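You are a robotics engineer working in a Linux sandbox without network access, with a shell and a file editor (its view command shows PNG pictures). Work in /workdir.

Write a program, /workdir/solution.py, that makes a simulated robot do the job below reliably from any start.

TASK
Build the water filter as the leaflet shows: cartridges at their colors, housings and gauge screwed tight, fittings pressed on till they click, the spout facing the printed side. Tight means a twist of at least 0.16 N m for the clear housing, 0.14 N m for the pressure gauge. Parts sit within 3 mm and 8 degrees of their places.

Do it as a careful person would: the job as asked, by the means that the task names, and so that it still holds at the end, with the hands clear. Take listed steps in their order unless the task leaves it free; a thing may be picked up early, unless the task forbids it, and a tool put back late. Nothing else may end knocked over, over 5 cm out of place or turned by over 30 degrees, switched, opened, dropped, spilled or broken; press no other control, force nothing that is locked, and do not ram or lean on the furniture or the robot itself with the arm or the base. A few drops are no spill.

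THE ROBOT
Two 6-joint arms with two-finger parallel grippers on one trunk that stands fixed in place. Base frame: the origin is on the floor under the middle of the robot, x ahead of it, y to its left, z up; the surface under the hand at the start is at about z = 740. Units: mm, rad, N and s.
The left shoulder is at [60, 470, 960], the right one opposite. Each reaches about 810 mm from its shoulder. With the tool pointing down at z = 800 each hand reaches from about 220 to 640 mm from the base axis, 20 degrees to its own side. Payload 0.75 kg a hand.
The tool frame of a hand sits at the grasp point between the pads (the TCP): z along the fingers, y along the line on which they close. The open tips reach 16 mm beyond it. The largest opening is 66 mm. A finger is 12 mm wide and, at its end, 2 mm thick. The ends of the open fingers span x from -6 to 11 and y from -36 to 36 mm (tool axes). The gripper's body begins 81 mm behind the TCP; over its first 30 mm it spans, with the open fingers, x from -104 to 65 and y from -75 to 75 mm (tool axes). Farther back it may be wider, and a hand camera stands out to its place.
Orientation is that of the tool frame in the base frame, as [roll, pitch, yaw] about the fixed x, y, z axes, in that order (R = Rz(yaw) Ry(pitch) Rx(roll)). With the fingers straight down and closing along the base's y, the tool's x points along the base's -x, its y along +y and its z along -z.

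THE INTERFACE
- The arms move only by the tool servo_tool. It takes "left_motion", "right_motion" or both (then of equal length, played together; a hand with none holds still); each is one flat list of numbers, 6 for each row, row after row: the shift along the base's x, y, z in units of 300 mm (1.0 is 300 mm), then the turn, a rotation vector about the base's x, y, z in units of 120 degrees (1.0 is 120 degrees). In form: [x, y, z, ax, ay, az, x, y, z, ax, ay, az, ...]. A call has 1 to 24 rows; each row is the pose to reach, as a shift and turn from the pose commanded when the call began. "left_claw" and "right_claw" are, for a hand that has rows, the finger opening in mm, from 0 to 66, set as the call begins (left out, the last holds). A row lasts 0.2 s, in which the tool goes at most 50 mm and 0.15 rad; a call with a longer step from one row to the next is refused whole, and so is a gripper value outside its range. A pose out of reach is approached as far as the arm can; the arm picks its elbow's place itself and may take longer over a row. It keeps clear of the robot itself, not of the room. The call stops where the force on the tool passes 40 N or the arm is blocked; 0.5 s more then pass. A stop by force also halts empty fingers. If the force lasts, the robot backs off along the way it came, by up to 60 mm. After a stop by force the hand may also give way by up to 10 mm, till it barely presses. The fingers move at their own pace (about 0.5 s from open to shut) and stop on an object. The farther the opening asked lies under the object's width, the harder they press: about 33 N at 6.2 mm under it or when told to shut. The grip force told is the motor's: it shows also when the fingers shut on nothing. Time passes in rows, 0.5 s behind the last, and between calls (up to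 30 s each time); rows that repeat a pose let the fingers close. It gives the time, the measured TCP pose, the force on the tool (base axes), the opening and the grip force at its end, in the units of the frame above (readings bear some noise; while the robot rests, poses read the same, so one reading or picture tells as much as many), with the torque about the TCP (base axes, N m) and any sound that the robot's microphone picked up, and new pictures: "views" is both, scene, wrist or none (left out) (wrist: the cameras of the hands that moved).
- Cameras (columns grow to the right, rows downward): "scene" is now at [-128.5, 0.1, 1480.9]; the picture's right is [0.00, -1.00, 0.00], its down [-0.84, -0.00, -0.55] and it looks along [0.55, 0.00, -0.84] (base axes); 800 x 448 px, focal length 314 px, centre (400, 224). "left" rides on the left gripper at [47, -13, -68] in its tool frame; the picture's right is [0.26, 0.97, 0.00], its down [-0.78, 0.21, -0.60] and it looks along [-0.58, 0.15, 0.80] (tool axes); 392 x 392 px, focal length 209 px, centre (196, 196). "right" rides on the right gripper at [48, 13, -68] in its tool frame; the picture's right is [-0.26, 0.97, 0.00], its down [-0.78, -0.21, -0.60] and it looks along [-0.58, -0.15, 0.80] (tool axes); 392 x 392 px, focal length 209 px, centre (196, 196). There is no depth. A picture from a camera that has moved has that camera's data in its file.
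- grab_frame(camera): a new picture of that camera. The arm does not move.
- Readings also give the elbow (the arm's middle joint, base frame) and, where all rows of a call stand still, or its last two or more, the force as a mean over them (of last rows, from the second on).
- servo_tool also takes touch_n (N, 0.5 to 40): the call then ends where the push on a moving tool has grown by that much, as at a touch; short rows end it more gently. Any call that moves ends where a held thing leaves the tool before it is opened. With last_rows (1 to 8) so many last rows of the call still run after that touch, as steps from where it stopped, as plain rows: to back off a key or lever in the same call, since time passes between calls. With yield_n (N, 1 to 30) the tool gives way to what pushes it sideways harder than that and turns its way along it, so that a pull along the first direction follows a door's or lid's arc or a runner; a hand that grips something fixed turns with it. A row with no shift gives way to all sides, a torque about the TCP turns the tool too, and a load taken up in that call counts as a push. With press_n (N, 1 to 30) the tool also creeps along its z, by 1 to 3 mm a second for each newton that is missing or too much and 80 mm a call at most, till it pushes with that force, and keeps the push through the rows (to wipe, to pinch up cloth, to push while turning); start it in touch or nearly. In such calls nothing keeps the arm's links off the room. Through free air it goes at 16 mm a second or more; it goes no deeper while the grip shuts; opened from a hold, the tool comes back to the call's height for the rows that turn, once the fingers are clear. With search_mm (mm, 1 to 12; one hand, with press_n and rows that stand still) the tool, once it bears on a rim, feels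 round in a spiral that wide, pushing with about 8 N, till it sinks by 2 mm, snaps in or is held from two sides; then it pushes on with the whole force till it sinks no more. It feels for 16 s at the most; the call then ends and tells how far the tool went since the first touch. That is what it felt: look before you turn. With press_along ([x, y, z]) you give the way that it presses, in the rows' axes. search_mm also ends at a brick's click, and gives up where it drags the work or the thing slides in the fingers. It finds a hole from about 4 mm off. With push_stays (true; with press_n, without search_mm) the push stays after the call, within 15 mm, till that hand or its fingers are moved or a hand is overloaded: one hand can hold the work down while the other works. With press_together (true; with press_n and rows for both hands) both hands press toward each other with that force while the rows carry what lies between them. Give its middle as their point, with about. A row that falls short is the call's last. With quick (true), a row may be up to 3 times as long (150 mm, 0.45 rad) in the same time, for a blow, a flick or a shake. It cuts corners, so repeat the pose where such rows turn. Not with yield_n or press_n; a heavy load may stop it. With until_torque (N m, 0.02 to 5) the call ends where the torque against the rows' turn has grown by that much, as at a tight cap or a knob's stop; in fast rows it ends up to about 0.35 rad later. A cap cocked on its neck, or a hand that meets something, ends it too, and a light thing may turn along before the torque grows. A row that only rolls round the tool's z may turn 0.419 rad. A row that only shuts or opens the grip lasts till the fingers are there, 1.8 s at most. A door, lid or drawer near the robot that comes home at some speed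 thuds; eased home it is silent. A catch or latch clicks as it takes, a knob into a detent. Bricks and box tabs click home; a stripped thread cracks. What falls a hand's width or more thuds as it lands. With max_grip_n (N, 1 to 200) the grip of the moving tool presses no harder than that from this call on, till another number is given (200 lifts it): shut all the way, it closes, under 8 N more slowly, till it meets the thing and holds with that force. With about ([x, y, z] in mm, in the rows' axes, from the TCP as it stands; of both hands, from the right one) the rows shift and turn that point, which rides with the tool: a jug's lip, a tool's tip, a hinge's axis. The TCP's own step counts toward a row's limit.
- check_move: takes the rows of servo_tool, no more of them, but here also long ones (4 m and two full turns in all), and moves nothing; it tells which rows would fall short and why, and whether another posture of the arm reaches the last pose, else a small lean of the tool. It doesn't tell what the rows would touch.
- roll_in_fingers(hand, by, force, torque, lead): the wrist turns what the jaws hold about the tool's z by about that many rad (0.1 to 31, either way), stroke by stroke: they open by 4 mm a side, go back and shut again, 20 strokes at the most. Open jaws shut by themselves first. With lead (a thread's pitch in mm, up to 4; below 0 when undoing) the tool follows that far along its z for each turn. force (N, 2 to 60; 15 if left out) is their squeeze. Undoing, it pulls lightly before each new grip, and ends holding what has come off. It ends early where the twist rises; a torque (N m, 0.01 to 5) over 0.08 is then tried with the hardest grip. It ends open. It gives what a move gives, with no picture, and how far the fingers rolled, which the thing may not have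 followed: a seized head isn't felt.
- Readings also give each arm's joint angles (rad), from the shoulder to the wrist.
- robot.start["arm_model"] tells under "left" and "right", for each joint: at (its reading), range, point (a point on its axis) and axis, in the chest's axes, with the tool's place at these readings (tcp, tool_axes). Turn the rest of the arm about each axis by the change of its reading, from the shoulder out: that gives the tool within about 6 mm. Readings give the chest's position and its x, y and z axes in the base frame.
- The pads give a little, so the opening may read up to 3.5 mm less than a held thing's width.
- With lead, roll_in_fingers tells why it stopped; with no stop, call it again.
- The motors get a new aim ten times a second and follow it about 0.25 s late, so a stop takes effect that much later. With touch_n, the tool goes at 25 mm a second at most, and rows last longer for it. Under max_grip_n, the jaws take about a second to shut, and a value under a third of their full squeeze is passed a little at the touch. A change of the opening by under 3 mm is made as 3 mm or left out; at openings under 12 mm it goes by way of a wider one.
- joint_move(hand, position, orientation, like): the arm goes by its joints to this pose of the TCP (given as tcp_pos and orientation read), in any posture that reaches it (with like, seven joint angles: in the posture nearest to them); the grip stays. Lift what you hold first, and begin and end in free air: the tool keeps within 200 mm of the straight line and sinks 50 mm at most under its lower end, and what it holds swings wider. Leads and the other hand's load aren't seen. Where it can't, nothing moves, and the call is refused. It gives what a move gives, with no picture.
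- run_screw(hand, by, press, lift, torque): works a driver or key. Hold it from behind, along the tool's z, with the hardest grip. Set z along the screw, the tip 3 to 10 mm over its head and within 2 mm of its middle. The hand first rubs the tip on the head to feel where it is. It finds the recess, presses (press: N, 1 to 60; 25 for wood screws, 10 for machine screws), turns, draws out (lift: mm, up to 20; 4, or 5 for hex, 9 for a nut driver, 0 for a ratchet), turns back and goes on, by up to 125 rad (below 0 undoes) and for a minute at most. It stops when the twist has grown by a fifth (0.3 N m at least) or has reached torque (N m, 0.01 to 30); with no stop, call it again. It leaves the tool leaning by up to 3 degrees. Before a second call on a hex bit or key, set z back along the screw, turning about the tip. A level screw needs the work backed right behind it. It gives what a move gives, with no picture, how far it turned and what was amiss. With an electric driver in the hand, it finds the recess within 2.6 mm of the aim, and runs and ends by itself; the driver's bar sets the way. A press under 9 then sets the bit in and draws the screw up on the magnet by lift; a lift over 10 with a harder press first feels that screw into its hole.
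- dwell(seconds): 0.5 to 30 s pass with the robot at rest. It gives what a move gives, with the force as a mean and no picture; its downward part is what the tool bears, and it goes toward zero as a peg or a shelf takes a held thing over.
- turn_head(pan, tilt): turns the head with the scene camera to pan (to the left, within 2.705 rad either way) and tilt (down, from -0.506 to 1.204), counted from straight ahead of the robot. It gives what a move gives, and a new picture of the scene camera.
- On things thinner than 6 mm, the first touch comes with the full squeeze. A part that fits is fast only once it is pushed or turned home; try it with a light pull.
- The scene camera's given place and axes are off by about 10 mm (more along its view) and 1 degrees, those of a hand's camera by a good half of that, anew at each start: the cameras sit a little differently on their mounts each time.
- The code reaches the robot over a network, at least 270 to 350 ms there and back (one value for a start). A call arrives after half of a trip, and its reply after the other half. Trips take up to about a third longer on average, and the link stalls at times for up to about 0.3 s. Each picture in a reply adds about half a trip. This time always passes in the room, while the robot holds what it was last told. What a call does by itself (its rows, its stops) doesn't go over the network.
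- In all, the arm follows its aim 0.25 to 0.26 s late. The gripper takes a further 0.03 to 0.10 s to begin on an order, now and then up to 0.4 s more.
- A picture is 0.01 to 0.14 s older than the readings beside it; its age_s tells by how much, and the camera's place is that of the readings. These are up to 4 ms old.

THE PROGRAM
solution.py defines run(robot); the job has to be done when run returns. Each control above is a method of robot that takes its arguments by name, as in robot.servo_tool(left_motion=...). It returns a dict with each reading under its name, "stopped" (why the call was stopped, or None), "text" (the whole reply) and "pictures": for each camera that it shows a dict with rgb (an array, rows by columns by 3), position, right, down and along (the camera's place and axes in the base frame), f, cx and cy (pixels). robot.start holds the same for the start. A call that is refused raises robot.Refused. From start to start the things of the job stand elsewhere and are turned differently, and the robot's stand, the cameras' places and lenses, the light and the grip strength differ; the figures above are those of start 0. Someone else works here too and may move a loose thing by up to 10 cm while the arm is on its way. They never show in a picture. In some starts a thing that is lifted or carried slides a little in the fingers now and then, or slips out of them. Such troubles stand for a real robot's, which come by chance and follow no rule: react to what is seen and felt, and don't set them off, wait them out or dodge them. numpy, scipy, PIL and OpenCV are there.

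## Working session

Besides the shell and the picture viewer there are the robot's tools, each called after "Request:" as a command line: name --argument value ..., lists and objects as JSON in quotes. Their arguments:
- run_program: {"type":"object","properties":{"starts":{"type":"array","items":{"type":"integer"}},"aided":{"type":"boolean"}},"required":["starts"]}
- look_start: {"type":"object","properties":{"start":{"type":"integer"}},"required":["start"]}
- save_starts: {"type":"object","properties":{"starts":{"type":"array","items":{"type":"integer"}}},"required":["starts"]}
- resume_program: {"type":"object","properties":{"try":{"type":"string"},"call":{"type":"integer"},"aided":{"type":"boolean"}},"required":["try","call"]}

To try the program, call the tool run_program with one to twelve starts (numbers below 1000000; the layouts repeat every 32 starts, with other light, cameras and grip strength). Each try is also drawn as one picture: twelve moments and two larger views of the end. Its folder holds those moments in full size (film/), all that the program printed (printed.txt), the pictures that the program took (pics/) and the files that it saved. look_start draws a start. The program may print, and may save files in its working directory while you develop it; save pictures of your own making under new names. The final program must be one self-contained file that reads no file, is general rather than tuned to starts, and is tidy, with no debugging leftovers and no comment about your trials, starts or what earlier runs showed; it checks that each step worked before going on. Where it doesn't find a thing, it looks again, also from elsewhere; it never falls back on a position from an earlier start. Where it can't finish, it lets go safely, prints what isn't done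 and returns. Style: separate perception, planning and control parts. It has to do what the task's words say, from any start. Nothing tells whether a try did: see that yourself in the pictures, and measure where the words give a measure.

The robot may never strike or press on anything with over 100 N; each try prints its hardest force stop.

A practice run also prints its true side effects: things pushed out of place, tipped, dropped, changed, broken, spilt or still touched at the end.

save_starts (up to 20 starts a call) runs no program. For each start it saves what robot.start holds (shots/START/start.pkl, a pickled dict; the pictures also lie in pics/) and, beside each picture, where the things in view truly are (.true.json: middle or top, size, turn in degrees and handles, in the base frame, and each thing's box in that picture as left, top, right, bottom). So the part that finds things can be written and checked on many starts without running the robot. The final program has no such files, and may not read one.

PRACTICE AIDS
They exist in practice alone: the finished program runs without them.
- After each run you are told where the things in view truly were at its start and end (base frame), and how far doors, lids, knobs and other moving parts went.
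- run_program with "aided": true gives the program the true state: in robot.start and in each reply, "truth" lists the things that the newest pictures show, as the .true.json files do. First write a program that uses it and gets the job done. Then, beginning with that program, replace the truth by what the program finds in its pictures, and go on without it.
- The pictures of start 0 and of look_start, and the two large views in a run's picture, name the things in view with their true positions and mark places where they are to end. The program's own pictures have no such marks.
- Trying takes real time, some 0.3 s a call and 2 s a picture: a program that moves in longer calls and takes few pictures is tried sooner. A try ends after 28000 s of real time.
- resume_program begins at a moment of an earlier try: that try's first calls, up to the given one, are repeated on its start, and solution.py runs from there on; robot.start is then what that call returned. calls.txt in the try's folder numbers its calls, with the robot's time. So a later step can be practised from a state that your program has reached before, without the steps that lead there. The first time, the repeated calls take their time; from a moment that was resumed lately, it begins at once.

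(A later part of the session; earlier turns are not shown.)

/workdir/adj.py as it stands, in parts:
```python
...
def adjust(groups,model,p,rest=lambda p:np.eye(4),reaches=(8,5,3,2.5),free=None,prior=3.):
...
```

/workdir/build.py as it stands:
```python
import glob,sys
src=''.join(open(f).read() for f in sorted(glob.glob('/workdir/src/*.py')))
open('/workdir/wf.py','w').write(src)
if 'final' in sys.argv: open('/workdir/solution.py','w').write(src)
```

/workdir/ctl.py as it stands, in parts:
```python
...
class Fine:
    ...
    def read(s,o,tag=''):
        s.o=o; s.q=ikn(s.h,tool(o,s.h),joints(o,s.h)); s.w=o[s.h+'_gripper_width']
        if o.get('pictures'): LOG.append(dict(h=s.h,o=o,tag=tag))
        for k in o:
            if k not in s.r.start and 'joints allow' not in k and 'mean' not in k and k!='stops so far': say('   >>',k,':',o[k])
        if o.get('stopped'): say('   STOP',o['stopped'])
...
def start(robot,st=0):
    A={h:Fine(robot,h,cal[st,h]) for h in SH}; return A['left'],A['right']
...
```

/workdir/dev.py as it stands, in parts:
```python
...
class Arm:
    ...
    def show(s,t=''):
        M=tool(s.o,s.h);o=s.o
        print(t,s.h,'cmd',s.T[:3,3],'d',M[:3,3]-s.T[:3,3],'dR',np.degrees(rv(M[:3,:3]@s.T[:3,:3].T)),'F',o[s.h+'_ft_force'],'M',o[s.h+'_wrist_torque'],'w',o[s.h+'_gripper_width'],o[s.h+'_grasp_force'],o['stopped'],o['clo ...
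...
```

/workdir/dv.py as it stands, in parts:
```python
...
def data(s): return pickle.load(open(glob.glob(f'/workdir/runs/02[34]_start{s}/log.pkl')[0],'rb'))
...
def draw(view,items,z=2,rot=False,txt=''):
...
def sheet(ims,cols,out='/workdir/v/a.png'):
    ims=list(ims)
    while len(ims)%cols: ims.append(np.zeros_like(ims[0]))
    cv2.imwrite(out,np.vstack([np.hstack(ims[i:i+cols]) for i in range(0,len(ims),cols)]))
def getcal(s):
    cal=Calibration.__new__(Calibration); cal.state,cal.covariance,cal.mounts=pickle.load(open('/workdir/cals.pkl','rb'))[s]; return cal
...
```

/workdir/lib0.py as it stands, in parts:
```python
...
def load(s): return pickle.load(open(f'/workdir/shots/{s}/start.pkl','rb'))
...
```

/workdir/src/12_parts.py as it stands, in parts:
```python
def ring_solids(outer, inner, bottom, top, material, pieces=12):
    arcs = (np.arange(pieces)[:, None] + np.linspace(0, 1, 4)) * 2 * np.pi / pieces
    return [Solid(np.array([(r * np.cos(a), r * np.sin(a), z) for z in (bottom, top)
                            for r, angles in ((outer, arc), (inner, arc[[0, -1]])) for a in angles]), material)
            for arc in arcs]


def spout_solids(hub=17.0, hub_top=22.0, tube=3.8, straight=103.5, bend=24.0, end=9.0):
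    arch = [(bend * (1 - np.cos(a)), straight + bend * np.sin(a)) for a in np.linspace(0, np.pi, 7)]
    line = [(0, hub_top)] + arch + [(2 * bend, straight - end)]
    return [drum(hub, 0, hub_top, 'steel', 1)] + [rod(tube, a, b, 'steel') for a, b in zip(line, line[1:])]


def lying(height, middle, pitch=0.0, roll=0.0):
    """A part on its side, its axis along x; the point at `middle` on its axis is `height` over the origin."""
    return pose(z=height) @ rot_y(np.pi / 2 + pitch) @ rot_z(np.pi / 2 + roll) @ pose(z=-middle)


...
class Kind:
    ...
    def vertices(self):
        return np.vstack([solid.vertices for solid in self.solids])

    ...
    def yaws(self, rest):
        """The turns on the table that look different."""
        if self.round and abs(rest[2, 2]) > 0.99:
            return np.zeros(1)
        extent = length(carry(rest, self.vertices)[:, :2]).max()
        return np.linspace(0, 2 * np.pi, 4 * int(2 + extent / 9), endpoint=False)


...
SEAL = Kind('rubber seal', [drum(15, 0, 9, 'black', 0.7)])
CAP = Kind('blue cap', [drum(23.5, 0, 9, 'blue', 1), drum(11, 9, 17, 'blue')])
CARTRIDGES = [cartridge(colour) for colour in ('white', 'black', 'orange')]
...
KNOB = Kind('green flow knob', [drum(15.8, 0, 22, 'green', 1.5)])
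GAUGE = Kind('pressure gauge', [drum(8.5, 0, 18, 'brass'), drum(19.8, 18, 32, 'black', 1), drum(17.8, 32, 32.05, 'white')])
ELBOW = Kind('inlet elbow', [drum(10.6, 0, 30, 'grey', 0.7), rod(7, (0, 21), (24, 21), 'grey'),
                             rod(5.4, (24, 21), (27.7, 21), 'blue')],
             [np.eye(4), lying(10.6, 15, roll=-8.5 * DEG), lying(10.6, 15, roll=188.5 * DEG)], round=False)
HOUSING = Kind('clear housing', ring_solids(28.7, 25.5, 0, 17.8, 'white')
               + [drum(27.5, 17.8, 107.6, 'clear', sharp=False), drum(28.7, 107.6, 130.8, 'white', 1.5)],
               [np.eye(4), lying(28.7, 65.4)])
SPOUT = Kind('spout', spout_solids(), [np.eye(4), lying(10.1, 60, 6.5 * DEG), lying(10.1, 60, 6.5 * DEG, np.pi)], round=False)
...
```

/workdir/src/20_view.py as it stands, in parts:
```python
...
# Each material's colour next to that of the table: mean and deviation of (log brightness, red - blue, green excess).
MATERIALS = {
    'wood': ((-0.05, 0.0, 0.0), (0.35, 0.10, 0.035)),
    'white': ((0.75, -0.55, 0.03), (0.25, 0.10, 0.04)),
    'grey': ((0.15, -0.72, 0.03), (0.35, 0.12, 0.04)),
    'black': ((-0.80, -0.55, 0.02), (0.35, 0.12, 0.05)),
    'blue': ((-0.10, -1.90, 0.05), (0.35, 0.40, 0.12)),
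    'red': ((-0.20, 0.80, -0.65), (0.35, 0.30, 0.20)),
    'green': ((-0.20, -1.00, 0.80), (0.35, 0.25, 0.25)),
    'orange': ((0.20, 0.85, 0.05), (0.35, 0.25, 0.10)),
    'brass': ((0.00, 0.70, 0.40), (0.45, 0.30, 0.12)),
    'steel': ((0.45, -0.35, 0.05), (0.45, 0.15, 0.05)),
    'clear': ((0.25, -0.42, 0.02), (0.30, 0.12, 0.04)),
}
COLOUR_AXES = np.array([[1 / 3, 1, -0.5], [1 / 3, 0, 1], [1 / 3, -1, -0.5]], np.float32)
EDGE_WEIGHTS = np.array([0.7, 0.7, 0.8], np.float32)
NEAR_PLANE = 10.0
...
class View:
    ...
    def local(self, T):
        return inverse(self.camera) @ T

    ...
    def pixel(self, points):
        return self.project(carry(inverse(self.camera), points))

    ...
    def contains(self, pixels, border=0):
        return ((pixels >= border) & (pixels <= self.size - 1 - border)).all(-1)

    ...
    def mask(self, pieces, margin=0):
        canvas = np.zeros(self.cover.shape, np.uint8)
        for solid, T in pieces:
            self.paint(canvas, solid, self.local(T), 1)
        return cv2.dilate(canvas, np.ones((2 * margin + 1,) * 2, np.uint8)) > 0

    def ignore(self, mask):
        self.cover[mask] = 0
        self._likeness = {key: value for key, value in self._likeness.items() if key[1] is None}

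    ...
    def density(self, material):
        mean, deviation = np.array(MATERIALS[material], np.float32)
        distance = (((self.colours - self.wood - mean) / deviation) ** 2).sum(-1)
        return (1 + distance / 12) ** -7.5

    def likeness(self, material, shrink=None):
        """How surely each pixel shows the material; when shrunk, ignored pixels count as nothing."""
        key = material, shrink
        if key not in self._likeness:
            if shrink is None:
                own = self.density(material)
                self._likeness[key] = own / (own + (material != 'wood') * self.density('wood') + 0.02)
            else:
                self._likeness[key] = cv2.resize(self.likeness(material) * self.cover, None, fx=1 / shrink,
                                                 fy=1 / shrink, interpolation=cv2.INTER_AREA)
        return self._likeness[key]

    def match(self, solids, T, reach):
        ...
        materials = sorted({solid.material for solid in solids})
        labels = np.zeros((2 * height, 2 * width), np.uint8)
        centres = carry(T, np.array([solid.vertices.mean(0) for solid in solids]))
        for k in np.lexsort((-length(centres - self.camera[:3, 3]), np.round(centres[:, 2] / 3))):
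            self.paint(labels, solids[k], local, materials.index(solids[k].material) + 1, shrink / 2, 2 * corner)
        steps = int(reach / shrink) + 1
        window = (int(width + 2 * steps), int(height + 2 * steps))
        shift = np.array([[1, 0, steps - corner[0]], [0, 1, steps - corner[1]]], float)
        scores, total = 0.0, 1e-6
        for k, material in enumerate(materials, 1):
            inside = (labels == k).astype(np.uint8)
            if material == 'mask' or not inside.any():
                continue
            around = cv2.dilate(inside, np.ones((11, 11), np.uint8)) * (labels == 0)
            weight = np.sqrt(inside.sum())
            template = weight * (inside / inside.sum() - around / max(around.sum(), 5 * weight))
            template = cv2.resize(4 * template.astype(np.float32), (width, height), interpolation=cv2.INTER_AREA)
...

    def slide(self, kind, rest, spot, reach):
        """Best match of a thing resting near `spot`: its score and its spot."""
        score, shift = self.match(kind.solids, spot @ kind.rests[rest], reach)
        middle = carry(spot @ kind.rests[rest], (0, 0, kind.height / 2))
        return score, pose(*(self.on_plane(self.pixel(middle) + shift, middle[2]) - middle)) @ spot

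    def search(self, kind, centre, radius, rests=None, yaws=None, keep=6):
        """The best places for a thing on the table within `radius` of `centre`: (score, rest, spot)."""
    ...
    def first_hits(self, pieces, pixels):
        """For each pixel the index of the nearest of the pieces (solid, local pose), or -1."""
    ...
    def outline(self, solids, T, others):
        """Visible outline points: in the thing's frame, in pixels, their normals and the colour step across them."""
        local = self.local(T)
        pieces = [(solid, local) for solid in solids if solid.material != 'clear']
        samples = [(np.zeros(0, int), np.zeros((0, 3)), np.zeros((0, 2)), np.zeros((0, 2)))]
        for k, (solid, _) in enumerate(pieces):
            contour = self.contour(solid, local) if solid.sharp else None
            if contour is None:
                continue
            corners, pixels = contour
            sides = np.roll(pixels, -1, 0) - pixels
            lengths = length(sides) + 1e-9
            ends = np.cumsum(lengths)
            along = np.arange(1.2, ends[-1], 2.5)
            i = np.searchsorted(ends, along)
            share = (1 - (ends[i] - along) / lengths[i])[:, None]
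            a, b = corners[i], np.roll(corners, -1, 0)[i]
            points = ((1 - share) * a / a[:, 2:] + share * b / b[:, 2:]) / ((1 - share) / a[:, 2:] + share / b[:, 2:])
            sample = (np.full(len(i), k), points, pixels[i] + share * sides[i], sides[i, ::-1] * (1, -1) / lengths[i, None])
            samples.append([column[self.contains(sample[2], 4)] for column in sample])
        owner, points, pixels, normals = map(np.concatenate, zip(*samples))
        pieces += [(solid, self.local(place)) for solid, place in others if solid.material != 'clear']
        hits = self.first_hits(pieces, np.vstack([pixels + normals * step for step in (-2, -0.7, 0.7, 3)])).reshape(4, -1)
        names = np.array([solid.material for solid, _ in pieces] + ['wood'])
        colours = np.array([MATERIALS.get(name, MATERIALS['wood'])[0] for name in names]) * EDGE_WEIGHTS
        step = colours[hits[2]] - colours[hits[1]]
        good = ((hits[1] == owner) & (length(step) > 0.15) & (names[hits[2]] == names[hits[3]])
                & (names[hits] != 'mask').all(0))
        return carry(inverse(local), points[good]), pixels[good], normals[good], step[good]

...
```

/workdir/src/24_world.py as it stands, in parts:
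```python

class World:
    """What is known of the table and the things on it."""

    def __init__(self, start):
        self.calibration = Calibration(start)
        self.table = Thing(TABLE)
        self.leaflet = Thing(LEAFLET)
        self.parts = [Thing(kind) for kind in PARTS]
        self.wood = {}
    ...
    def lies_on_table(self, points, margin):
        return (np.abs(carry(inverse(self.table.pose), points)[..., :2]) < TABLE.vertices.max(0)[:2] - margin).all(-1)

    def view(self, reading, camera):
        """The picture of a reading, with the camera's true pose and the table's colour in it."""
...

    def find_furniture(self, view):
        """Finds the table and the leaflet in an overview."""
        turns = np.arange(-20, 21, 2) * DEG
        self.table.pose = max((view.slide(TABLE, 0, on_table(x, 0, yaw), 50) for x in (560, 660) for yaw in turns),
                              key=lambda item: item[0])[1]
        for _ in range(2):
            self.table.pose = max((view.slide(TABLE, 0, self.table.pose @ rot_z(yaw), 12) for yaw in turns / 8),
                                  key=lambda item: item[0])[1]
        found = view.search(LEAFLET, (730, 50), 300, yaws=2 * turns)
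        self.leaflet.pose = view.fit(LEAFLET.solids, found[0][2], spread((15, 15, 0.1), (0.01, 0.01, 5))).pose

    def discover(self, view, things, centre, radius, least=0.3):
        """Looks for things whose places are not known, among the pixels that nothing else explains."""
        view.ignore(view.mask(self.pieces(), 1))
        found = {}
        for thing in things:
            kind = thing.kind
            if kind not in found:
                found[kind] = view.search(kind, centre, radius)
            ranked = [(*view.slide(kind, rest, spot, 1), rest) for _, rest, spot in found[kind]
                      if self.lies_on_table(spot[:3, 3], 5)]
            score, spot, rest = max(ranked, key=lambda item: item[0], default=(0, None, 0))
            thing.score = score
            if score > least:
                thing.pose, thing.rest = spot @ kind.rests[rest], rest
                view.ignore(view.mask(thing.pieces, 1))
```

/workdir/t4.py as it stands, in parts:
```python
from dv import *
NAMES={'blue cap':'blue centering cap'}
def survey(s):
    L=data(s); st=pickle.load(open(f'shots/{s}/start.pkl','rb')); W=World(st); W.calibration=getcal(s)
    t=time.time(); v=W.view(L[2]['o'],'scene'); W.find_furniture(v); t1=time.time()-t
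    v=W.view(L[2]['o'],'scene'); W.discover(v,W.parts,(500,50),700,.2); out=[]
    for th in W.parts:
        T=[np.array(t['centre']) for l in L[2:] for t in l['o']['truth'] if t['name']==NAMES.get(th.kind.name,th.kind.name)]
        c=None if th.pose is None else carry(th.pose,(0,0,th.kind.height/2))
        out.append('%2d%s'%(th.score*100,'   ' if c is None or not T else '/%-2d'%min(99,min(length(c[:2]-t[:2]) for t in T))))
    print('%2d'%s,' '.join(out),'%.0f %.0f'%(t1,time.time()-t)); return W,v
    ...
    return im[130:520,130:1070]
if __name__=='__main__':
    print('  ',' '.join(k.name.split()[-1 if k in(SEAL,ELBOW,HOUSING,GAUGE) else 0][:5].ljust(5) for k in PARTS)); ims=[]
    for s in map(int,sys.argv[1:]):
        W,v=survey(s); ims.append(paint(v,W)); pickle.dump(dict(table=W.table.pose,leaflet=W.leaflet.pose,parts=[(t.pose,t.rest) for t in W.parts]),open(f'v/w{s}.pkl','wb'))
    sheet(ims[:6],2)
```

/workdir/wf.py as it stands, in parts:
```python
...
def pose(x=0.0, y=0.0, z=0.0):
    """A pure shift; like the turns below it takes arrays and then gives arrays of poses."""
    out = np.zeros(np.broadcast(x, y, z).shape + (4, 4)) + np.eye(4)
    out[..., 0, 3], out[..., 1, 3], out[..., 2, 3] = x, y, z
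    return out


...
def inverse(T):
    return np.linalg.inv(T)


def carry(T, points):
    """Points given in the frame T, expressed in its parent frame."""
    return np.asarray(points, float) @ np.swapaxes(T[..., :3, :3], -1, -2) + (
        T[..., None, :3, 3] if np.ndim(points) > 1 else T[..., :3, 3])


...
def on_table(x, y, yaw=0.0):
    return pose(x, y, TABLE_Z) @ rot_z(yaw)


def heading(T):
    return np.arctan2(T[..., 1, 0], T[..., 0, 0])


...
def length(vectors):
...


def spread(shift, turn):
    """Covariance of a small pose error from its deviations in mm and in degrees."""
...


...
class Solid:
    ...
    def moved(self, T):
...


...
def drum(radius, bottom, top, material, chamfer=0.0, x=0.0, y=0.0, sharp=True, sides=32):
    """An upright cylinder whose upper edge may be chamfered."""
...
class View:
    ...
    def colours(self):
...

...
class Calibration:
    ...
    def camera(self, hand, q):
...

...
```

View /workdir/v/a.png

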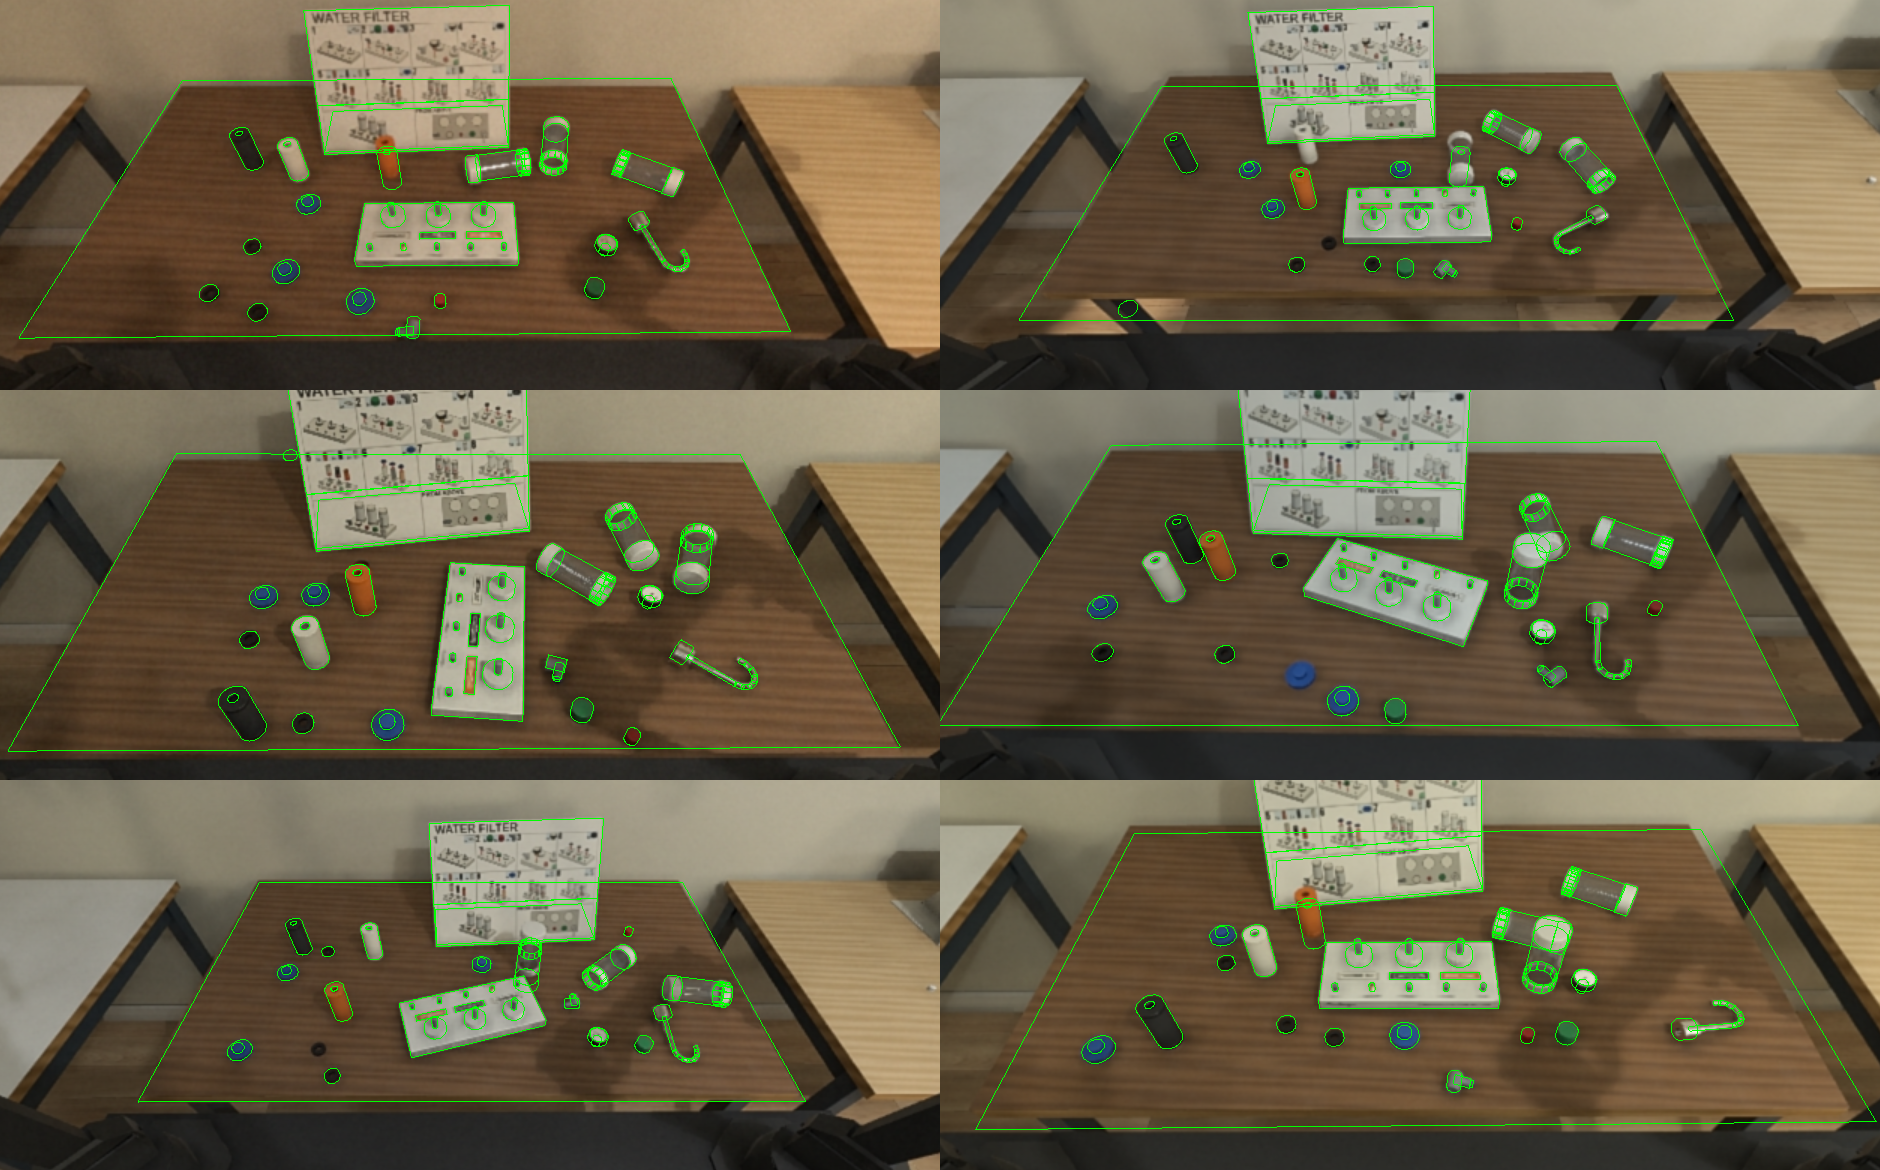

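```bash
cd /workdir && python3 - <<'EOF'
s=open('src/20_view.py').read()
a=s.index("        scores, total = 0.0, 1e-6"); b=s.index("    def slide(")
s=s[:a]+'''
        def correlate(image, template):
            small = cv2.resize(4 * template.astype(np.float32), (width, height), interpolation=cv2.INTER_AREA)
            return cv2.matchTemplate(cv2.warpAffine(image, shift, window, flags=cv2.INTER_NEAREST), small, cv2.TM_CCORR)

        scores, whole = 0.0, np.zeros(labels.shape)
        for k, material in enumerate(materials, 1):
            inside = (labels == k).astype(np.uint8)
            if material != 'mask' and inside.any():
                around = cv2.dilate(inside, np.ones((11, 11), np.uint8)) * (labels == 0)
                weight = np.sqrt(inside.sum())
                scores += correlate(self.likeness(material, shrink),
                                    inside / weight - around * weight / max(around.sum(), 5 * weight))
                whole += inside / weight
        if not whole.any():
            return -1.0, np.zeros(2)
        scores /= 0.2 * whole.sum() + 0.8 * np.maximum(correlate(self.likeness('any', shrink), whole), 0.4 * whole.sum())
        _, best, _, place = cv2.minMaxLoc(scores)
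        return best, (np.array(place) - steps) * shrink

'''+s[b:]
s=s.replace('''            if shrink is None:
                own = self.density(material)''','''            if key == ('any', None):
                self._likeness[key] = np.ones_like(self.cover)
            elif shrink is None:
                own = self.density(material)''')
s=s.replace("names = np.array([solid.material for solid, _ in pieces] + ['wood'])","names = np.array([solid.material for solid, _ in pieces] + ['white' if solids[0].material == 'wood' else 'wood'])")
open('src/20_view.py','w').write(s)
s=open('src/24_world.py').read()
a=s.index("    def find_furniture")
s=s[:a]+'''    def find_furniture(self, view):
        """Finds the leaflet and the table in an overview."""
        flat = spread((40, 40, 0.1), (0.01, 0.01, 5))
        found = view.search(LEAFLET, (730, 50), 300, yaws=np.arange(-40, 41, 4) * DEG)
        self.leaflet.pose = view.fit(LEAFLET.solids, found[0][2], flat).pose
        _, spot = max((view.slide(TABLE, 0, on_table(610, 0, yaw), 50) for yaw in np.arange(-20, 21, 2) * DEG),
                      key=lambda item: item[0])
        self.table.pose = view.fit(TABLE.solids, spot, flat, self.leaflet.pieces + view.screens,
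                                   reaches=(24, 16, 10, 5, 3)).pose

    def discover(self, view, things, centre, radius):
        """Looks for things whose places are not known, among the pixels that nothing else explains."""
        view.ignore(view.mask(self.pieces(), 1))
        found = {}
        for least, thing in product((0.62, 0.45, 0.3), things):
            kind = thing.kind
            if thing.pose is not None:
                continue
            if kind not in found:
                found[kind] = view.search(kind, centre, radius)
            ranked = [(*view.slide(kind, rest, spot, 1), rest) for _, rest, spot in found[kind][:8]
                      if self.lies_on_table(spot[:3, 3], 5)]
            score, spot, rest = max(ranked, key=lambda item: item[0], default=(0, None, 0))
            thing.score = score
            if score > least:
                thing.pose, thing.rest, thing.doubt = spot @ kind.rests[rest], rest, UNCONFIRMED
                view.ignore(view.mask(thing.pieces, 1))
                del found[kind]

    def exposure(self, view, thing):
        """The share of the thing that the view should show."""
        points = carry(thing.pose, thing.kind.vertices[::7] * 0.9 + 0.1 * thing.kind.vertices.mean(0))
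        pieces = [(solid, view.local(T)) for solid, T in thing.pieces + view.screens + self.pieces([thing])]
        pixels = view.pixel(points)
        return np.mean(view.contains(pixels, 3) & (view.first_hits(pieces, pixels) < len(thing.pieces)))

    def refine(self, view, thing, radius):
        """Finds the thing near where it is believed to be and measures it by its outline. Gives the fit or None."""
        kind, others = thing.kind, self.pieces([thing])
        cover = view.cover.copy()
        view.ignore(view.mask([piece for piece in others if self.in_front(view, piece, thing)], 1))
        if thing.doubt >= UNCONFIRMED or radius > UNCONFIRMED:
            found = view.search(kind, thing.spot[:2, 3], radius)[:4]
        else:
            score, spot = view.slide(kind, thing.rest, thing.spot, 4)
            found = [(score, thing.rest, spot)]
        view.cover = cover
        view.ignore(cover == 0)
        fits = []
        for score, rest, spot in found:
            if score > max(0.25, found[0][0] - 0.12):
                resting = kind.rests[rest]
                turns = len(kind.yaws(resting)) > 1
                fit = view.fit([solid.moved(resting) for solid in kind.solids], spot,
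                               spread((5, 5, 0.3), (0.3, 0.3, 12 if turns else 0.01)), others + view.screens, tries=2)
                fits.append((fit.share + score, fit, rest))
        _, fit, rest = max(fits, key=lambda item: item[0], default=(0, None, 0))
        if fit is None or fit.share < 0.55 or fit.points < 12:
            return None
        thing.pose, thing.rest = on_table(*fit.pose[:2, 3], heading(fit.pose)) @ kind.rests[rest], rest
        thing.doubt = length(view.camera[:3, 3] - fit.pose[:3, 3]) / 150
        return fit

    @staticmethod
    def in_front(view, piece, thing):
        """Whether a piece is clearly something else than the thing, however that may lie."""
        return length(carry(piece[1], piece[0].vertices.mean(0))[:2] - thing.spot[:2, 3]) > 10
'''
s=s.replace('''class World:''','''UNCONFIRMED = 25.0


class World:''')
open('src/24_world.py','w').write(s)
EOF
sed -i 's/(500,50),700,.2)/(500,50),700)/' t4.py; (python3 t4.py 0 1 2 3 4 5 6 > v/o1.txt &  sleep 1; python3 t4.py 10 13 7 8 9 11 12 > v/o2.txt; wait); cat v/o1.txt v/o2.txt
```

```text
   orang white housi housi housi black blue  blue  blue  gauge green red   spout elbow seal  seal  seal 
 0 70/2  84/7  83/99 80/2  79/6  68/6  76/7  75/6  72/7  51/4  59/8  68/5  69    62/10 45/5  42/8  39/6  0 10
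 1 78/4  64/5  82/5  81/99 76/6  69/6  72/5  71/5  71/2  50/4  72/4  64/4  64    56/8  53/3  44/4  43/4  0 12
 2 75/12 82/13 79/8  77/99 75/14 72/15 78/6  77/9  75/9  58/7  71/5  62/6  63    57/16 53/5  49/6  41/14 0 10
 3 77/1  85/2  84/4  83/4  70/3  81/3  81/2  78/2  78/2  56/3  69/1  61/1  57    58/9  62/2  57/2   0    0 10
 4 76/4  82/4  82/2  76/99 72/3  75/4  77/4  77/4  75/3  56/3  64/3  46/2  58    58/6  50/5  45/2  36/4  0 11
 5 74/6  83/2  81/99 81/4  73/2  65/10 76/2  75/3  73/2  58/2  70/3  71/4  67    59/4  50/0  48/4  49/3  0 11
 6 70/3  84/2  82/3  78/99 77/3  73/4  77/2  74/2  72/4  54/3  65/3  65/4  54    55/8  49/4  49/5  44/6  0 10
   orang white housi housi housi black blue  blue  blue  gauge green red   spout elbow seal  seal  seal 
10 79/5  80/5  80/4  73/99 63/3  69/6  76/7  72/6  70/4  55/1  64/4  64/5  66    53/4  50/3  42/7  30/7  0 11
13 73/0  85/4  83/99 75/4  69/1  78/4  78/2  78/2  75/3  57/3  75/2  67/2   0    63/10 53/3  52/4  48/3  0 11
 7 79/6  81/8  83/5  81/99 76/7  72/7  78/2  77/4  76/4  54/2  70/2  67/3  60    58/9  43/4  36/6   0    0 10
 8 79/7  80/7  81/99 67/10 71/11 74/11 79/5  77/4  75/6  62/9  73/6  67/12 61    57/18 52/4  50/5  44/8  0 9
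 9 76/5  83/4  79/99 78/2  77/5  66/5  71/4  71/4  65/3  48/3  62/2  66/4  57     0    43/6  30/3  22    0 13
11 77/6  82/6  85/4  84/3  82/99 68/5  74/4  73/5  71/5  53/5  69/6  64/6  58    55/3  42/5  36/2  27    0 10
12 77/9  83/7  83/99 81/9  76/9  72/9  80/5  78/7  74/9  54/6  65/14 61/8  59    63/12 60/6  54/3  52/6  0 9
```

```bash
cd /workdir && cat > t5.py <<'EOF'
from dv import *
NAMES={'blue cap':'blue centering cap'}
def world(s):
    st=pickle.load(open(f'shots/{s}/start.pkl','rb')); W=World(st); W.calibration=getcal(s); d=pickle.load(open(f'v/w{s}.pkl','rb'))
    W.table.pose=d['table']; W.leaflet.pose=d['leaflet']
    for t,(T,r) in zip(W.parts,d['parts']): t.pose,t.rest,t.doubt=T,r,UNCONFIRMED
    return W
def samples(v,W,things,out,key):
    pcs=[(s,v.local(T)) for s,T in W.pieces()+v.screens+W.table.pieces]; rng=np.random.default_rng(0)
    for th in things:
        ys,xs=np.nonzero(v.mask(th.pieces)); 
        if not len(ys): continue
        i=rng.choice(len(ys),150); px=np.c_[xs[i],ys[i]].astype(float); e=1.5 if key=='hand' else .8
        H=np.array([v.first_hits(pcs,px+d) for d in((0,0),(e,0),(-e,0),(0,e),(0,-e))]); nm=np.array([s.material for s,_ in pcs]+['none'])
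        for k in range(len(px)):
            if (nm[H[:,k]]==nm[H[0,k]]).all() and H[0,k]>=0 and pcs[H[0,k]][0] in th.kind.solids: out.setdefault((key,nm[H[0,k]],th.kind.name),[]).append(v.colours[ys[i[k]],xs[i[k]]]-v.wood)
if __name__=='__main__':
  out={}; rec=[]
  for s in map(int,sys.argv[2:]):
    W=world(s); L=data(s); t0=time.time(); woods=[]
    for l in L[3:]:
        v=W.view(l['o'],l['h']); ok=[]; woods.append(v.wood)
        for th in W.parts:
            if th.pose is None or length(v.camera[:3,3]-th.pose[:3,3])>420 or W.exposure(v,th)<.7: continue
            old=th.pose; f=W.refine(v,th,max(th.doubt,4)); d=length(v.camera[:3,3]-th.pose[:3,3])
            rec.append((s,L.index(l) if 0 else [id(x) for x in L].index(id(l)),th.kind.name,d,None if f is None else f.share,th.pose,th.rest,W.parts.index(th)))
            if f is not None and f.share>.6: ok.append(th)
        samples(v,W,ok+[W.table,W.base],out,'hand')
    v=W.view(L[2]['o'],'scene'); ok=[]
    for th in W.parts:
        if th.pose is not None and th.doubt<5 and W.refine(v,th,10): ok.append(th)
    samples(v,W,ok+[W.table,W.base],out,'scene')
    print(s,'unconfirmed',[t.kind.name for t in W.parts if t.doubt>=UNCONFIRMED],round(time.time()-t0),np.std(woods[:6],0),np.std(woods[-6:],0),flush=True)
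  pickle.dump((out,rec),open(f'v/col{sys.argv[1]}.pkl','wb'))
EOF
cat > t6.py <<'EOF'
from dv import *
out={};rec=[]
for k in 'ab':
    o,r=pickle.load(open(f'v/col{k}.pkl','rb')); rec+=r
    for key,v in o.items(): out.setdefault(key,[]).extend(v)
if 'c' in sys.argv:
  for key in sorted(out,key=lambda k:(k[1],k[2],k[0])):
    a=np.array(out[key]); lo,m,hi=np.percentile(a,[10,50,90],axis=0)
    if len(a)>150 and key[1]!='mask': print(key[1].ljust(6),key[2][:12].ljust(12),key[0][0],(lo+hi)/2,(hi-lo)/2.56)
for n in sorted({r[2] for r in rec}):
    R=[r for r in rec if r[2]==n]; E=[]
    for s,i in {(r[0],r[7]) for r in R}:
        P=np.array([r[5][:2,3] for r in R if r[0]==s and r[7]==i and r[4]]); 
        if len(P)>1: E+=list(length(P-np.median(P,0)))
    print(n.ljust(18),len(R),'fail',sum(r[4] is None for r in R),'share',np.percentile([r[4] for r in R if r[4]],[10,50]),'err',np.percentile(E,[50,90,98,100]))
EOF
(python3 t5.py a 0 1 2 3 4 5 6 > v/o1.txt &  sleep 1; python3 t5.py b 7 8 9 10 11 12 13 > v/o2.txt; wait); cat v/o1.txt v/o2.txt; python3 t6.py c
```

```text
0 unconfirmed ['clear housing'] 7 [0.05 0.03 0.01] [0.03 0.02 0.  ]
1 unconfirmed ['clear housing', 'spout'] 7 [0.06 0.02 0.  ] [0.05 0.01 0.  ]
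2 unconfirmed ['clear housing'] 7 [0.06 0.02 0.  ] [0.04 0.01 0.  ]
3 unconfirmed ['clear housing', 'spout', 'rubber seal'] 6 [0.07 0.03 0.01] [0.01 0.01 0.  ]
4 unconfirmed ['clear housing', 'spout'] 6 [0.05 0.01 0.  ] [0.07 0.02 0.  ]
5 unconfirmed ['spout'] 8 [0.05 0.02 0.  ] [0.05 0.02 0.  ]
6 unconfirmed [] 7 [0.04 0.03 0.01] [0.06 0.01 0.  ]
7 unconfirmed ['rubber seal'] 7 [0.04 0.02 0.01] [0.08 0.01 0.  ]
8 unconfirmed [] 7 [0.02 0.02 0.  ] [0.02 0.02 0.  ]
9 unconfirmed ['clear housing', 'spout', 'inlet elbow', 'rubber seal'] 6 [0.05 0.02 0.01] [0.06 0.01 0.  ]
10 unconfirmed ['clear housing'] 6 [0.02 0.03 0.01] [0.06 0.01 0.  ]
11 unconfirmed ['spout', 'rubber seal'] 7 [0.04 0.02 0.  ] [0.04 0.01 0.  ]
12 unconfirmed ['clear housing', 'spout'] 6 [0.03 0.02 0.  ] [0.06 0.02 0.  ]
13 unconfirmed ['clear housing', 'spout'] 7 [0.07 0.02 0.  ] [0.05 0.01 0.  ]
black  black cartri h [-0.6  -0.44  0.  ] [0.17 0.04 0.02]
black  black cartri s [-0.59 -0.4  -0.01] [0.11 0.1  0.01]
black  filter base  h [ 0.12 -0.44  0.01] [0.34 0.04 0.01]
black  pressure gau h [-0.72 -0.29 -0.  ] [0.23 0.09 0.02]
black  pressure gau s [-0.75 -0.2   0.01] [0.32 0.14 0.02]
black  rubber seal  h [-0.83 -0.37 -0.01] [0.24 0.1  0.02]
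black  rubber seal  s [-0.81 -0.3  -0.02] [0.16 0.12 0.02]
blue   blue cap     h [-0.05 -1.39 -0.04] [0.15 0.11 0.02]
blue   blue cap     s [-0.06 -1.41 -0.06] [0.12 0.17 0.04]
clear  clear housin h [ 0.16 -0.35  0.01] [0.15 0.08 0.01]
clear  clear housin s [ 0.25 -0.38 -0.  ] [0.13 0.07 0.01]
green  green flow k h [-0.24 -0.74  0.5 ] [0.31 0.11 0.07]
green  green flow k s [-0.25 -0.72  0.49] [0.27 0.13 0.07]
grey   filter base  h [ 0.18 -0.49  0.01] [0.23 0.04 0.01]
grey   inlet elbow  h [ 0.2  -0.52 -0.  ] [0.24 0.05 0.01]
grey   inlet elbow  s [ 0.26 -0.55 -0.01] [0.21 0.04 0.01]
orange filter base  h [ 0.48  0.19 -0.  ] [0.2  0.23 0.02]
orange orange cartr h [-0.04  0.78  0.07] [0.22 0.09 0.03]
orange orange cartr s [0.07 0.68 0.05] [0.13 0.09 0.03]
red    red port cap h [-0.32  0.56 -0.42] [0.32 0.11 0.04]
red    red port cap s [-0.46  0.55 -0.37] [0.34 0.14 0.06]
steel  spout        h [ 0.28 -0.35  0.02] [0.29 0.08 0.02]
steel  spout        s [ 0.29 -0.27  0.01] [0.33 0.15 0.01]
white  clear housin h [ 0.67 -0.42  0.02] [0.19 0.04 0.01]
white  clear housin s [ 0.72 -0.46  0.01] [0.18 0.03 0.01]
white  filter base  h [ 0.65 -0.43  0.01] [0.19 0.04 0.01]
white  filter base  s [ 0.76 -0.49  0.  ] [0.11 0.02 0.  ]
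white  pressure gau h [ 0.79 -0.43  0.01] [0.13 0.03 0.01]
white  pressure gau s [ 0.85 -0.47 -0.  ] [0.12 0.03 0.01]
white  white cartri h [ 0.64 -0.38  0.02] [0.19 0.03 0.01]
white  white cartri s [ 0.72 -0.42  0.01] [0.13 0.02 0.01]
wood   table        h [-0.05 -0.01  0.  ] [0.14 0.05 0.01]
wood   table        s [-0. -0.  0.] [0.12 0.03 0.01]
black cartridge    40 fail 0 share [0.97 1.  ] err [0.43 1.16 1.83 1.83]
blue cap           231 fail 0 share [0.96 1.  ] err [0.5  1.09 1.74 2.24]
clear housing      148 fail 0 share [0.79 0.87] err [0.38 0.91 1.4  1.66]
green flow knob    75 fail 0 share [0.82 0.97] err [0.42 0.93 1.32 1.36]
inlet elbow        80 fail 2 share [0.7  0.88] err [0.44 0.95 1.36 1.98]
orange cartridge   72 fail 0 share [0.94 1.  ] err [0.42 1.09 1.48 1.93]
pressure gauge     66 fail 3 share [0.61 0.8 ] err [0.31 1.   1.31 1.42]
red port cap       60 fail 0 share [0.93 1.  ] err [0.37 0.89 1.67 1.7 ]
rubber seal        190 fail 0 share [1. 1.] err [0.38 0.8  1.46 2.42]
spout              10 fail 0 share [0.7  0.81] err [0.98 2.38 2.66 2.73]
white cartridge    46 fail 0 share [0.97 1.  ] err [0.37 1.04 1.25 1.64]
```

```bash
cd /workdir && python3 - <<'EOF'
s=open('src/20_view.py').read()
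a=s.index("MATERIALS = {"); b=s.index("COLOUR_AXES")
s=s[:a]+'''MATERIALS = {
    'wood': ((-0.05, 0.0, 0.0), (0.25, 0.07, 0.025)),
    'white': ((0.70, -0.44, 0.01), (0.22, 0.08, 0.03)),
    'grey': ((0.20, -0.52, 0.0), (0.28, 0.08, 0.03)),
    'black': ((-0.72, -0.34, 0.0), (0.30, 0.12, 0.04)),
    'blue': ((-0.05, -1.35, -0.04), (0.25, 0.25, 0.06)),
    'red': ((-0.35, 0.55, -0.40), (0.35, 0.18, 0.09)),
    'green': ((-0.25, -0.73, 0.48), (0.33, 0.17, 0.11)),
    'orange': ((0.10, 0.65, 0.05), (0.30, 0.22, 0.05)),
    'brass': ((-0.15, 0.50, 0.22), (0.40, 0.25, 0.08)),
    'steel': ((0.30, -0.32, 0.02), (0.35, 0.12, 0.03)),
    'clear': ((0.20, -0.36, 0.01), (0.20, 0.09, 0.03)),
}
'''+s[b:]
s=s.replace("EDGE_WEIGHTS = np.array([0.7, 0.7, 0.8], np.float32)","EDGE_WEIGHTS = np.array([0.7, 0.8, 0.9], np.float32)")
open('src/20_view.py','w').write(s)
EOF
cat > t7.py <<'EOF'
from adj import *
from t5 import world
rec=sum([pickle.load(open(f'v/col{k}.pkl','rb'))[1] for k in 'ab'],[])
def groups(name,rest,dmax=300,n=24):
    G=[]; Ws={}
    for r in sorted([r for r in rec if r[2]==name and r[4] and r[6] in rest and r[3]<dmax],key=lambda r:r[3])[:n]:
        if r[0] not in Ws: Ws[r[0]]=world(r[0]),data(r[0])
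        W,L=Ws[r[0]]; l=L[r[1]]; v=W.view(l['o'],l['h']); th=W.parts[r[7]]
        G.append([r[5]@inverse(th.kind.rests[r[6]]),[(v,v.screens+W.pieces([th]))]])
    return G
ims=[]
def show(G,S,R):
    for spot,[(v,o)] in G[:6]:
        im=draw(v,[(S,spot@R,o)],3); c=(v.pixel(spot[:3,3]+(0,0,15))*3).astype(int).clip(150,392*3-150); ims.append(im[c[1]-150:c[1]+150,c[0]-150:c[0]+150][::-1,::-1].copy())
if __name__=='__main__':
    m=lambda p:[drum(p['s'],0,p['z'],'brass'),drum(p['r'],p['z'],p['h'],'black',1),drum(p['d'],p['h'],p['h']+.05,'white')]
    G=groups('pressure gauge',[0]); p=adjust(G,m,dict(s=8.5,z=18,r=19.8,h=32,d=17.8),reaches=(4,3,2)); show(G,m(p),np.eye(4))
    m=lambda p:[drum(p['r'],0,p['h'],'grey',.7),rod(p['br'],(0,p['bz']),(p['bl'],p['bz']),'grey'),rod(p['tr'],(p['bl'],p['bz']),(p['tl'],p['bz']),'blue')]
    for rest,f in((1,lambda p:lying(p['r'],15,roll=-p['a']*DEG)),(2,lambda p:lying(p['r'],15,roll=np.pi+p['a']*DEG))):
        G=groups('inlet elbow',[rest]); print(len(G))
        if G: p=adjust(G,m,dict(r=10.6,h=30,br=7,bz=21,bl=24,tl=27.7,tr=5.4,a=8.5),f,reaches=(4,3,2)); show(G,m(p),f(p))
    m=lambda p:ring_solids(p['r'],p['i'],0,p['a'],'white')+[drum(p['r2'],p['b'],p['h'],'white',1.5)]; f=lambda p:lying(28.7,65.4)
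    G=groups('clear housing',[1],330,16); p=adjust(G,m,dict(r=28.7,i=25.5,a=17.8,r2=28.7,b=107.6,h=130.8),f,reaches=(4,3,2)); show(G,m(p),f(p))
    sheet(ims,6)
EOF
python3 t7.py
```

```text
{'s': 8.5, 'z': 19.17, 'r': 20.03, 'h': 32.58, 'd': 17.99} n 1555 in 0.91
0
24
{'r': 10.55, 'h': 29.45, 'br': 7.01, 'bz': 20.63, 'bl': 23.36, 'tl': 27.82, 'tr': 5.47, 'a': 9.36} n 1488 in 0.96
{'r': 28.93, 'i': 26.53, 'a': 17.85, 'r2': 28.86, 'b': 108.32, 'h': 130.85} n 1983 in 0.98
```

View /workdir/v/a.png

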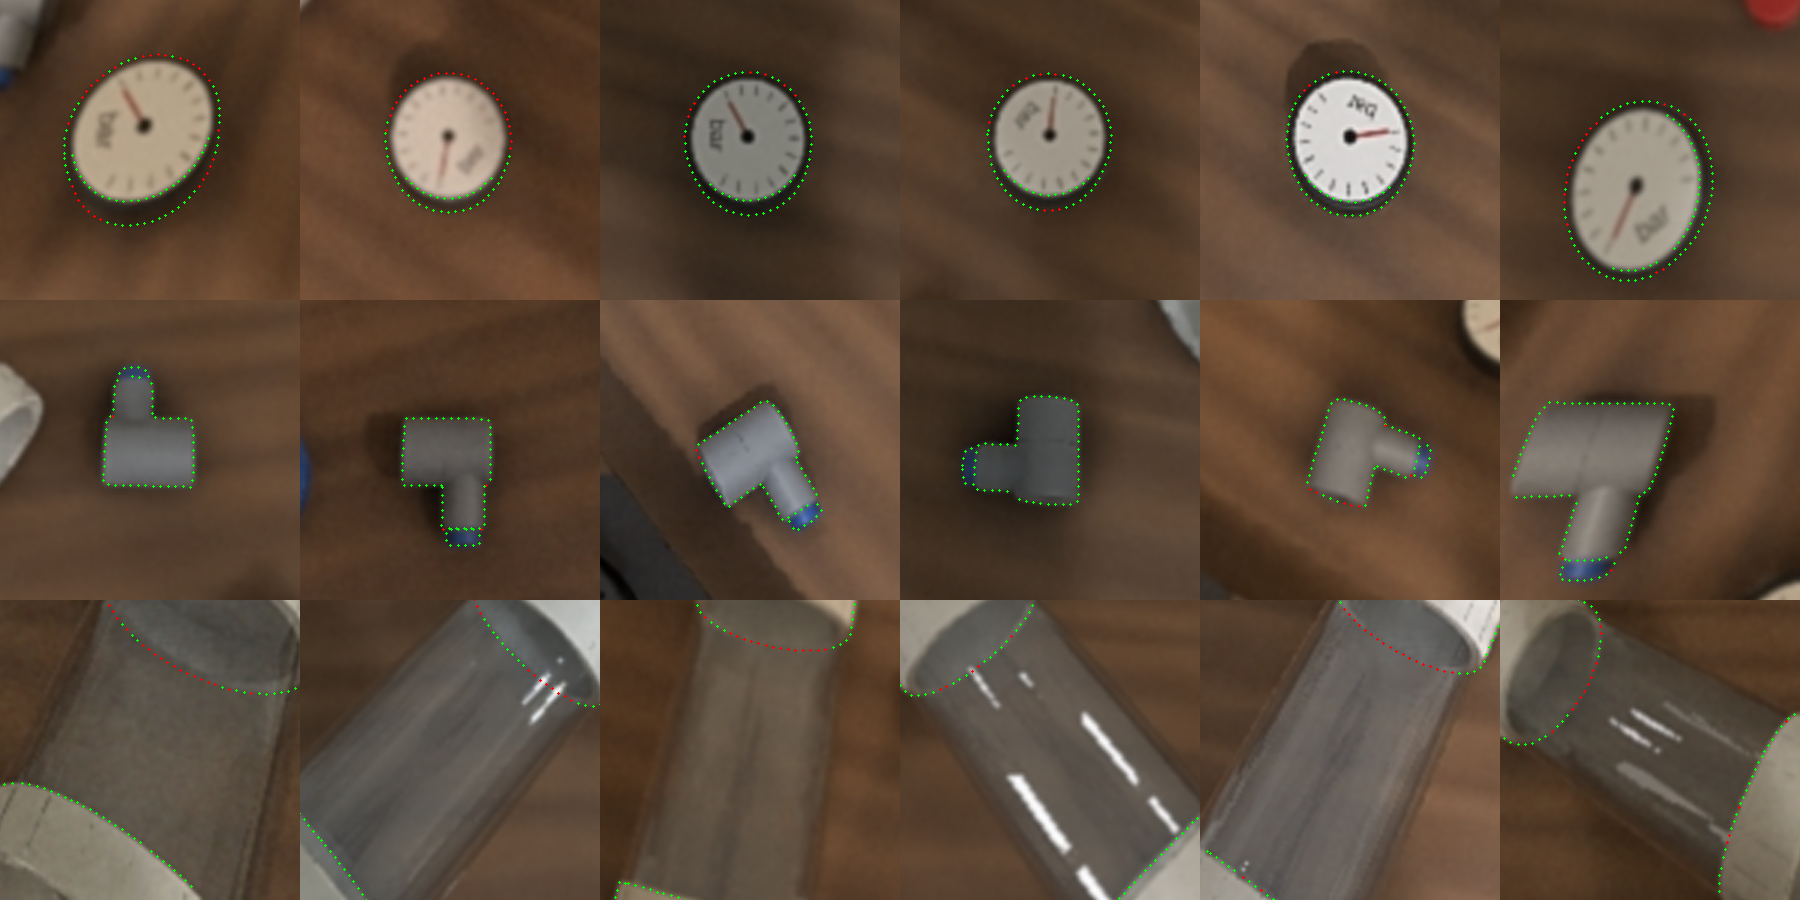

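```bash
cd /workdir && python3 - <<'EOF'
s=open('src/12_parts.py').read()
s=s.replace("[drum(8.5, 0, 18, 'brass'), drum(19.8, 18, 32, 'black', 1), drum(17.8, 32, 32.05, 'white')]","[drum(8.5, 0, 18.5, 'brass'), drum(20, 18.5, 32.4, 'black', 1), drum(18, 32.4, 32.5, 'white')]")
s=s.replace("drum(10.6, 0, 30, 'grey', 0.7), rod(7, (0, 21), (24, 21), 'grey')","drum(10.6, 0, 29.7, 'grey', 0.7), rod(7, (0, 20.7), (23.4, 20.7), 'grey')").replace("rod(5.4, (24, 21), (27.7, 21), 'blue')","rod(5.5, (23.4, 20.7), (27.8, 20.7), 'blue')").replace("-8.5 * DEG","-9 * DEG").replace("188.5 * DEG","189 * DEG")
s=s.replace("ring_solids(28.7, 25.5,","ring_solids(28.8, 26.4,").replace("drum(27.5, 17.8, 107.6, 'clear', sharp=False), drum(28.7, 107.6,","drum(28, 17.8, 108, 'clear', sharp=False), drum(28.8, 108,").replace("lying(28.7,","lying(28.8,")
open('src/12_parts.py','w').write(s)
EOF
cat > t8.py <<'EOF'
from t7 import *
W=world(0); th=[t for t in W.parts if t.kind is SPOUT][0]; G=[]
for l in pickle.load(open('runs/006_start0/log.pkl','rb')):
    if l['tag']=='spout':
        v=W.view(l['o'],l['h']); f=W.refine(v,th,25); print(f and f.share,th.rest,th.spot[:2,3],heading(th.spot)/DEG)
        G.append([th.spot,[(v,v.screens)]])
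G=[[G[-1][0],[g[1][0] for g in G]]]
m=lambda p:spout_solids(p['r'],p['h'],p['t'],p['L'],p['R'],p['e']); f=lambda p:lying(p['z'],60,p['p']*DEG,p['a']*DEG+(np.pi if th.rest==2 else 0))
p=adjust(G,m,dict(r=17,h=22,t=3.8,L=103.5,R=24,e=9,z=10.1,p=6.5,a=0),f,reaches=(6,4,3,2),prior=6)
G2=groups('spout',[1,2],420); print([r[6] for r in rec if r[2]=='spout'])
sheet([draw(v,[(m(p),G[0][0]@f(p),o)],2,True)[280:,100:700] for v,o in G[0][1][:6]],3)
EOF
python3 t8.py
```

```text
0.616 1 [ 415.26 -354.56] -159.9833483900957
0.6798245614035088 1 [ 412.64 -352.97] -160.70020399462743
None 1 [ 412.64 -352.97] -160.70020399462743
None 1 [ 412.64 -352.97] -160.70020399462743
0.5875706214689266 1 [ 410.61 -348.58] -160.02755603619806
None 1 [ 410.61 -348.58] -160.02755603619806
{'r': 15.45, 'h': 21.16, 't': 3.39, 'L': 103.33, 'R': 23.98, 'e': 9.49, 'z': 14.56, 'p': 6.41, 'a': -1.55} n 1261 in 0.79
[1, 1, 1, 1, 1, 1, 1, 1, 1, 1]
```

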